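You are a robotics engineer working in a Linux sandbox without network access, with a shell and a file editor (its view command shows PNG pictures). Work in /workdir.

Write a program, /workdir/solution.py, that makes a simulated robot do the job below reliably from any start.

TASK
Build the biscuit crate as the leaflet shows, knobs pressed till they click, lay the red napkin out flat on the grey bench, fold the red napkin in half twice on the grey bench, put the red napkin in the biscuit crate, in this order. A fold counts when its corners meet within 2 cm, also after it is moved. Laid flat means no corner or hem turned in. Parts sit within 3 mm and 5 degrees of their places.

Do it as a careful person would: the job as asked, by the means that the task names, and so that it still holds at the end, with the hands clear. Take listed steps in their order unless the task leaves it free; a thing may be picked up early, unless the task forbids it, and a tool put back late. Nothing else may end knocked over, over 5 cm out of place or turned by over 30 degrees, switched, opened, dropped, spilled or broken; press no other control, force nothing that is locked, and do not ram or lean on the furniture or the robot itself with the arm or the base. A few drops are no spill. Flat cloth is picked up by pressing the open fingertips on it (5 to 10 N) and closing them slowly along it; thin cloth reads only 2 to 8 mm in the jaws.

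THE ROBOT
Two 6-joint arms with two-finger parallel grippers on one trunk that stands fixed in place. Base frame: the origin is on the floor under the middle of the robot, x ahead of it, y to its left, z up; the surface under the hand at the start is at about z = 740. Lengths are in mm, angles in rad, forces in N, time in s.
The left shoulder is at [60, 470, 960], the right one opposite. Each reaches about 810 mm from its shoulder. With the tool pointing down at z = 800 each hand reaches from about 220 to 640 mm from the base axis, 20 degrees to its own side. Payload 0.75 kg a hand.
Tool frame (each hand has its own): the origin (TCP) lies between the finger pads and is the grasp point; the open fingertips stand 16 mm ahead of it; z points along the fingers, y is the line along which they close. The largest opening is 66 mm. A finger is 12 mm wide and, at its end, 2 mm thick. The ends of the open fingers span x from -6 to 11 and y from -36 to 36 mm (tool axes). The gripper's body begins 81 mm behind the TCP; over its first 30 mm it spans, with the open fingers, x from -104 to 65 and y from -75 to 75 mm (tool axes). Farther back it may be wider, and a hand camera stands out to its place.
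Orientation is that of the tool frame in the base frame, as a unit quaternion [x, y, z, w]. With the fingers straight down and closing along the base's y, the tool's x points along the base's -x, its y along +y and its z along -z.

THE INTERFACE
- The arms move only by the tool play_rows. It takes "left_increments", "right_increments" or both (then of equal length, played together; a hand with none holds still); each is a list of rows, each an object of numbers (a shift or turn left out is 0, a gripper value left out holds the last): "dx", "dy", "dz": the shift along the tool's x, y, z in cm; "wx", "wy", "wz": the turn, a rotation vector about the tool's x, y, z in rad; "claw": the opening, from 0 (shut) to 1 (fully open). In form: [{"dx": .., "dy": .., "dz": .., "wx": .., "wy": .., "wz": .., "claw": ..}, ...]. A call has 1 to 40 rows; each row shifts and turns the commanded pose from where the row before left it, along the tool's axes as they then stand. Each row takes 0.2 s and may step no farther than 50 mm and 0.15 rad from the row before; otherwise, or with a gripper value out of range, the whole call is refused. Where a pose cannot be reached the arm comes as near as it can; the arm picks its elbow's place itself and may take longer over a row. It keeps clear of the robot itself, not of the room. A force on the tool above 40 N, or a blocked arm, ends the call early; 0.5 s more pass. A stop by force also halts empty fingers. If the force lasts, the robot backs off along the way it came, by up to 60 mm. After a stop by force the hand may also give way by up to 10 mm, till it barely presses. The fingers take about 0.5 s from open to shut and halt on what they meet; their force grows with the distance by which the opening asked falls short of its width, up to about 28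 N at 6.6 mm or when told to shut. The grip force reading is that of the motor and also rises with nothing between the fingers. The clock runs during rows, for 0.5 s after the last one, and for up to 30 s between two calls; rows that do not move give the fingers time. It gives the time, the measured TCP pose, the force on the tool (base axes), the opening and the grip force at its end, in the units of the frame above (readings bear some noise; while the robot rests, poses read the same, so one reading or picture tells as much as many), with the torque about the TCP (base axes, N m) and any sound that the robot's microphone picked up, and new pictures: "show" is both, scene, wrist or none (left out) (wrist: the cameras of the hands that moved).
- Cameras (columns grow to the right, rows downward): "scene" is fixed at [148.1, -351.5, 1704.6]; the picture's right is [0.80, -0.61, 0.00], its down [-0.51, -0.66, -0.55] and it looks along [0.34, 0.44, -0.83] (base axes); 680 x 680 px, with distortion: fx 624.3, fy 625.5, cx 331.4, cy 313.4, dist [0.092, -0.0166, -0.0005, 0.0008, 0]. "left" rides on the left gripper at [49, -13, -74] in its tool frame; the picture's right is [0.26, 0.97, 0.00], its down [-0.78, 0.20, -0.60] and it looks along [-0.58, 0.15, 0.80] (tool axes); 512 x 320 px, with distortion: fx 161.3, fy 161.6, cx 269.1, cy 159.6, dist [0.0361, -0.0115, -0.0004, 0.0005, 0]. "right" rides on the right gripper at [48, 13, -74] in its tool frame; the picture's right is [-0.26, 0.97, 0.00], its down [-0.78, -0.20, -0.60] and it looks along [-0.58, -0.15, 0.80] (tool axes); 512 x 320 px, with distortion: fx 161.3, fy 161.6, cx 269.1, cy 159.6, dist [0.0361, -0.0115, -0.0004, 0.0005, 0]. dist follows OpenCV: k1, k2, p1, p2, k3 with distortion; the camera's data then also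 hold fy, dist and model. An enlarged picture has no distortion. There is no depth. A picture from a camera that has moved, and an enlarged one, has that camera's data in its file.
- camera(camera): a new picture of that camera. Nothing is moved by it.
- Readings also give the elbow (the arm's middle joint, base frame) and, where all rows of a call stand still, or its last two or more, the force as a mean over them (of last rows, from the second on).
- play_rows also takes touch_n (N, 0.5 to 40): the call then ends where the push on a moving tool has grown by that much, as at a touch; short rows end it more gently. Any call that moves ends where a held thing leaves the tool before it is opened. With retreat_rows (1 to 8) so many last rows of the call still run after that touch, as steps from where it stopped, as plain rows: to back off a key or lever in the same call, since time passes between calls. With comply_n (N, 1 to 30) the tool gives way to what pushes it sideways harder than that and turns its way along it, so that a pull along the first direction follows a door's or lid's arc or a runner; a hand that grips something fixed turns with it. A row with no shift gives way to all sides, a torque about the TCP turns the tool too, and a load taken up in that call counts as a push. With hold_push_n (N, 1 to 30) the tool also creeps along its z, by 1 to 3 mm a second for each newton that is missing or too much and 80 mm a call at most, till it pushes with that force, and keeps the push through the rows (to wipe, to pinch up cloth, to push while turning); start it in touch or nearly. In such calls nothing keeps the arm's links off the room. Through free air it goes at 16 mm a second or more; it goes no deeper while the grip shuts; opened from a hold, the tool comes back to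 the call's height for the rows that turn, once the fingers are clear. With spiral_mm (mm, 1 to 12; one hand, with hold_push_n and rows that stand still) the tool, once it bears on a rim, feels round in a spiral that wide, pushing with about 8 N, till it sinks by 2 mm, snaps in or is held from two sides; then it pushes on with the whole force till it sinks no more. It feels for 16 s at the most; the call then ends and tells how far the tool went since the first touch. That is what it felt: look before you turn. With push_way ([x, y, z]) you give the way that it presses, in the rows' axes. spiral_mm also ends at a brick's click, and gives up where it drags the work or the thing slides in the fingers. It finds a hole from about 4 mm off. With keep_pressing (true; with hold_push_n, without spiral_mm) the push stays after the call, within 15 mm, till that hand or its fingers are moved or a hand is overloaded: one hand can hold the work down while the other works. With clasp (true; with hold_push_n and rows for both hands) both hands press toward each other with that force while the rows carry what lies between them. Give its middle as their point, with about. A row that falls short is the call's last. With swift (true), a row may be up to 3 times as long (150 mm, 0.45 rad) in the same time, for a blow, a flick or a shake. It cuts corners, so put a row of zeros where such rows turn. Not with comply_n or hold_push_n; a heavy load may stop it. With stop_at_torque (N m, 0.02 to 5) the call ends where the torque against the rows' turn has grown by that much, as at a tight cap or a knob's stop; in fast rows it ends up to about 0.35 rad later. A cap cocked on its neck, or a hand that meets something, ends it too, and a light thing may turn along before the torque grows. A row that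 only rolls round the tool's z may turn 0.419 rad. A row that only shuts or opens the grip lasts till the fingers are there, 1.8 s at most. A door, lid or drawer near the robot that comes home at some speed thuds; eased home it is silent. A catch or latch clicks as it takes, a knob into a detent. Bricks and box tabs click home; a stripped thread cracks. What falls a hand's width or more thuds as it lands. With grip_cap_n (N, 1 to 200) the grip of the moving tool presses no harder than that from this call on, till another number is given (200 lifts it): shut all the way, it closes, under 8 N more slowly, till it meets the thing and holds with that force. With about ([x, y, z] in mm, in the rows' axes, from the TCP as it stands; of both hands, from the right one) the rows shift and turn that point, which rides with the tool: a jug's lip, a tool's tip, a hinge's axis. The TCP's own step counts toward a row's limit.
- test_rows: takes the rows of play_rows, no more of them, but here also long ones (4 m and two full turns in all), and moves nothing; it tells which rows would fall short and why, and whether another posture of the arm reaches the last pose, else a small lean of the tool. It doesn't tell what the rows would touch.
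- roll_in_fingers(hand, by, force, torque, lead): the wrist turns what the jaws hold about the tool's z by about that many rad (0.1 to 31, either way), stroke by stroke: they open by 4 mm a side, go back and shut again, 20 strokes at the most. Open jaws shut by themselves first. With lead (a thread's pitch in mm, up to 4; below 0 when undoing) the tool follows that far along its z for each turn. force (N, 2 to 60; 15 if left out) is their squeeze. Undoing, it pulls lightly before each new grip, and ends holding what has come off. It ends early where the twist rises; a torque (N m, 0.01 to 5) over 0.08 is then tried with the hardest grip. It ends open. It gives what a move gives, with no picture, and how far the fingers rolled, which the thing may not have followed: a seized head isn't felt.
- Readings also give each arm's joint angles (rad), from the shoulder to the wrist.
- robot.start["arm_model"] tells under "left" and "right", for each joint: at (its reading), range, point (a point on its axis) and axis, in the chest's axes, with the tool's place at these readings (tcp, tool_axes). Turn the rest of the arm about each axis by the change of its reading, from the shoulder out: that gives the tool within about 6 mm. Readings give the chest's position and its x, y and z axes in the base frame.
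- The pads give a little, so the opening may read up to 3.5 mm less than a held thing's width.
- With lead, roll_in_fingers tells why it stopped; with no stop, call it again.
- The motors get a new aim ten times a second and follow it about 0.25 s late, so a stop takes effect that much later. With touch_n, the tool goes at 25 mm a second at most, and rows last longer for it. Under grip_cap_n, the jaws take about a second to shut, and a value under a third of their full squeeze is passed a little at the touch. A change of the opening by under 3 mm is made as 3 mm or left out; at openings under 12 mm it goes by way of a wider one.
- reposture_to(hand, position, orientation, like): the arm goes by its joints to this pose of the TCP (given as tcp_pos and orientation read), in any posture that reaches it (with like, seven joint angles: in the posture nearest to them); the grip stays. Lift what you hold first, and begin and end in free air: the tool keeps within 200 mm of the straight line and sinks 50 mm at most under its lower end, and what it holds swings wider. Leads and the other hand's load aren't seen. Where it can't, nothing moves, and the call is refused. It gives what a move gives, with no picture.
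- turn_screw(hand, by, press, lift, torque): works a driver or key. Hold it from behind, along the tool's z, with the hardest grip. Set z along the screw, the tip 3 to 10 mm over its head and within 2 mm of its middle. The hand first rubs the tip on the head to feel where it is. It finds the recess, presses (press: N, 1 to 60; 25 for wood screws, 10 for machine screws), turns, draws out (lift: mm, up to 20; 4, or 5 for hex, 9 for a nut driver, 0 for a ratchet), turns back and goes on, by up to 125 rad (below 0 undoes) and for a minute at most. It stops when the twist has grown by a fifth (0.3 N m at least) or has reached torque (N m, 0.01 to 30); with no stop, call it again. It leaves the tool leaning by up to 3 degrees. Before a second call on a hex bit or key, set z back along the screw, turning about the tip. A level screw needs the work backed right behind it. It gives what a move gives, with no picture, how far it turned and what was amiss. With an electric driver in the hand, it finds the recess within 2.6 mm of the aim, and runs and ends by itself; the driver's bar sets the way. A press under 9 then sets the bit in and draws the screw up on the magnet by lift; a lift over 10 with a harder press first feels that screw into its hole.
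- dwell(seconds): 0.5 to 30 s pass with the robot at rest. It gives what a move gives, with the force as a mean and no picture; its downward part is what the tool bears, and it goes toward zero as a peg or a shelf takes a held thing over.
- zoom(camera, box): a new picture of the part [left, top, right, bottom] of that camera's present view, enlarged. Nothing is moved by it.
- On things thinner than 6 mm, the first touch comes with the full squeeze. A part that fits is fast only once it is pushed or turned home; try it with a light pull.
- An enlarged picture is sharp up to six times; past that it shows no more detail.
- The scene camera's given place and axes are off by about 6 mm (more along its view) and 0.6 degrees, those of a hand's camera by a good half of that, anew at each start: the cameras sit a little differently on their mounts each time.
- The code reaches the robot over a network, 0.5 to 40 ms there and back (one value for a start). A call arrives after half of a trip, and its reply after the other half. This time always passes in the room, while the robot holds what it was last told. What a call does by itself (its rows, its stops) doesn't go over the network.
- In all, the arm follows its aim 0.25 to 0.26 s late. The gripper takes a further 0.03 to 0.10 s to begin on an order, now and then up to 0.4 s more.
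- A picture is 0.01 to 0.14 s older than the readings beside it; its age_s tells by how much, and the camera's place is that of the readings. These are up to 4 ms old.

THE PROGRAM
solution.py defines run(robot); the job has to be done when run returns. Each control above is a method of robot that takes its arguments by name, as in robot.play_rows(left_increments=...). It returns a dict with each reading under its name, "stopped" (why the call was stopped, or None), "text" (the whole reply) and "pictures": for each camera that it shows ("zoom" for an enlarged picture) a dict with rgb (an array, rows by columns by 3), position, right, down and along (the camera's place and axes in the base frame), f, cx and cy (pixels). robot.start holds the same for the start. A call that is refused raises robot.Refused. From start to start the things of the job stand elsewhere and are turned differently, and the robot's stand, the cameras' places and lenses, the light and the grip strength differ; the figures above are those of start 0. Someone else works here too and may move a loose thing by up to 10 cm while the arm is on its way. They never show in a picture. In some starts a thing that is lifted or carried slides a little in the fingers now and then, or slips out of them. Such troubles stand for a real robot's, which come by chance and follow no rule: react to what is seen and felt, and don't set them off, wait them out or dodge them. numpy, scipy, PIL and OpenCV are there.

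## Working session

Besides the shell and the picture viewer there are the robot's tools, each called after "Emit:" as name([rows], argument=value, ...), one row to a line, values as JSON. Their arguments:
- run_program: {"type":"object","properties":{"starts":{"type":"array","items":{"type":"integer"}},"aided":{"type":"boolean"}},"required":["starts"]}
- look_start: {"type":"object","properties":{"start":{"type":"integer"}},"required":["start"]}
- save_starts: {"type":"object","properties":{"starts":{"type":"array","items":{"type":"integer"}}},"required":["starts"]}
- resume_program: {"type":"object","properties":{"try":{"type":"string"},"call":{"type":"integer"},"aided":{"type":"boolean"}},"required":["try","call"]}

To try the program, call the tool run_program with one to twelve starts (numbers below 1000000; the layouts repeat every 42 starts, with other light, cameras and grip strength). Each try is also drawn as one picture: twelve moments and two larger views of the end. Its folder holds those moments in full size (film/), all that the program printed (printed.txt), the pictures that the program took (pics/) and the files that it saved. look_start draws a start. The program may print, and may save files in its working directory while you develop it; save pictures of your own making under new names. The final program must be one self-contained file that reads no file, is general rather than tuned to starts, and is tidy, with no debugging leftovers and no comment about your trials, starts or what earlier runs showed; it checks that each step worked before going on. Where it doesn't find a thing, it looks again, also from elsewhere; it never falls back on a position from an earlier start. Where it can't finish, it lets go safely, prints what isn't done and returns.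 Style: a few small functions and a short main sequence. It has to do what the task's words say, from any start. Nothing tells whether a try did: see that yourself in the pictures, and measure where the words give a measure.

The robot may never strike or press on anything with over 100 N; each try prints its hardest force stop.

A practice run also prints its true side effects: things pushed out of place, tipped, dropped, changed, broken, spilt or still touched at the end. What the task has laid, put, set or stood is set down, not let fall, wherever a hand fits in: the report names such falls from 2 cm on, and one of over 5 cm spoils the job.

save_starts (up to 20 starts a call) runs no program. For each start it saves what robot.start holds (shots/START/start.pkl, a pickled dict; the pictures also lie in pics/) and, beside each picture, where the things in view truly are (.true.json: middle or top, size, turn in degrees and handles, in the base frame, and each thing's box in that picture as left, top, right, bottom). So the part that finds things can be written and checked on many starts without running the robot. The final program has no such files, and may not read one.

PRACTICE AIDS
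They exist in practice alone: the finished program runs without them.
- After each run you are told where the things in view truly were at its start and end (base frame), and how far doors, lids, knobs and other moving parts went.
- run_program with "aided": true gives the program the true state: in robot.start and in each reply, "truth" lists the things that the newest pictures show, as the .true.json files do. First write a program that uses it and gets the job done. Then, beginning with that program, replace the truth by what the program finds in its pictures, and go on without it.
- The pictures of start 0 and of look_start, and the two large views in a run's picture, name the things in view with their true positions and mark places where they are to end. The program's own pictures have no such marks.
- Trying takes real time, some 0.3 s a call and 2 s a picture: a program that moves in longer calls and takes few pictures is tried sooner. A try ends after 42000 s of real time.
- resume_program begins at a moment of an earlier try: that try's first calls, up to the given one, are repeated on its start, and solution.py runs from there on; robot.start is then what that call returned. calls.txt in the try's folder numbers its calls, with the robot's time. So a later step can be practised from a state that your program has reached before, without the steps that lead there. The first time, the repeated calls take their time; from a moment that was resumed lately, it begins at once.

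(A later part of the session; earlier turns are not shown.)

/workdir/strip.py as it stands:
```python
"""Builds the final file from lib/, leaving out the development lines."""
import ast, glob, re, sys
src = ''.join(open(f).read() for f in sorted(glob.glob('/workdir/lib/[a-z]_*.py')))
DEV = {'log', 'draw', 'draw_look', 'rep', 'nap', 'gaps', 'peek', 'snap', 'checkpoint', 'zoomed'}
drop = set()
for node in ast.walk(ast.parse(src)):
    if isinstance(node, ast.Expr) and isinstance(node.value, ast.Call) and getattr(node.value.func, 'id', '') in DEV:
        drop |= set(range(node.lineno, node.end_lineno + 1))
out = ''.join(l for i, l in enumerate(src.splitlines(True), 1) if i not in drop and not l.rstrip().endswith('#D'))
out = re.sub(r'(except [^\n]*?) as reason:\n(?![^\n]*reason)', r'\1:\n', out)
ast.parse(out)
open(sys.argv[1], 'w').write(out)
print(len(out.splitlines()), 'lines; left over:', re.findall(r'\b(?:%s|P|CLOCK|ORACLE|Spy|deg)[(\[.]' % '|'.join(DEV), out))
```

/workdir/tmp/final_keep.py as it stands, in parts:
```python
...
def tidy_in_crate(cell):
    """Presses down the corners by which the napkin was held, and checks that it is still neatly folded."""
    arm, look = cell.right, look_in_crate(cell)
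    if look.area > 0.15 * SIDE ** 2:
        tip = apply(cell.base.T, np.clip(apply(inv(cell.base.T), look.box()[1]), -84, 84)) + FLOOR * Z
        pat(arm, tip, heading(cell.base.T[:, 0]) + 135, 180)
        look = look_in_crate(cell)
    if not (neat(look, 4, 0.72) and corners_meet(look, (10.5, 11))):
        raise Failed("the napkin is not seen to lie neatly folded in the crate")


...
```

```bash
cd /workdir && sed -i 's/corners_meet(look, (10.5, 11))/corners_meet(look, (10.5, 18))/' lib/o_fold.py && cp tmp/final_keep.py tmp/final_v26.py && python3 strip.py tmp/final_keep.py && cp tmp/final_keep.py solution.py && diff tmp/final_v26.py solution.py; python3 tmp/chk.py | grep -v ^unused; python3 -c "import solution; print(callable(solution.run))"; grep -n "truth\|open(\|pickle\|imwrite\|Spy\|#D\|_capped\|PATIENCE =" solution.py; grep -n "^import\|^from" solution.py; tail -12 solution.py
```

```text
2586 lines; left over: ['log(', 'log(']
2490c2490
<     if not (neat(look, 4, 0.72) and corners_meet(look, (10.5, 11))):
---
>     if not (neat(look, 4, 0.72) and corners_meet(look, (10.5, 18))):
152
True
751:PATIENCE = 15000.0                       # seconds after which nothing is begun anew
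1:import contextlib
2:import itertools
4:import cv2
5:import numpy as np
6:from scipy import ndimage
7:from scipy.linalg import block_diag
8:from scipy.optimize import least_squares
9:from scipy.spatial import ConvexHull
10:from scipy.spatial.transform import Rotation
    tidy_in_crate(cell)


def run(robot):
    cell = Cell(robot)
    try:
        build_crate(cell)
        persist(cell, make_room, 3)
        persist(cell, stow_napkin, 60, start_over)
    except (Failed, robot.Refused) as reason:
        print(f"Not done: {reason}.")
    free_hands(cell)
```

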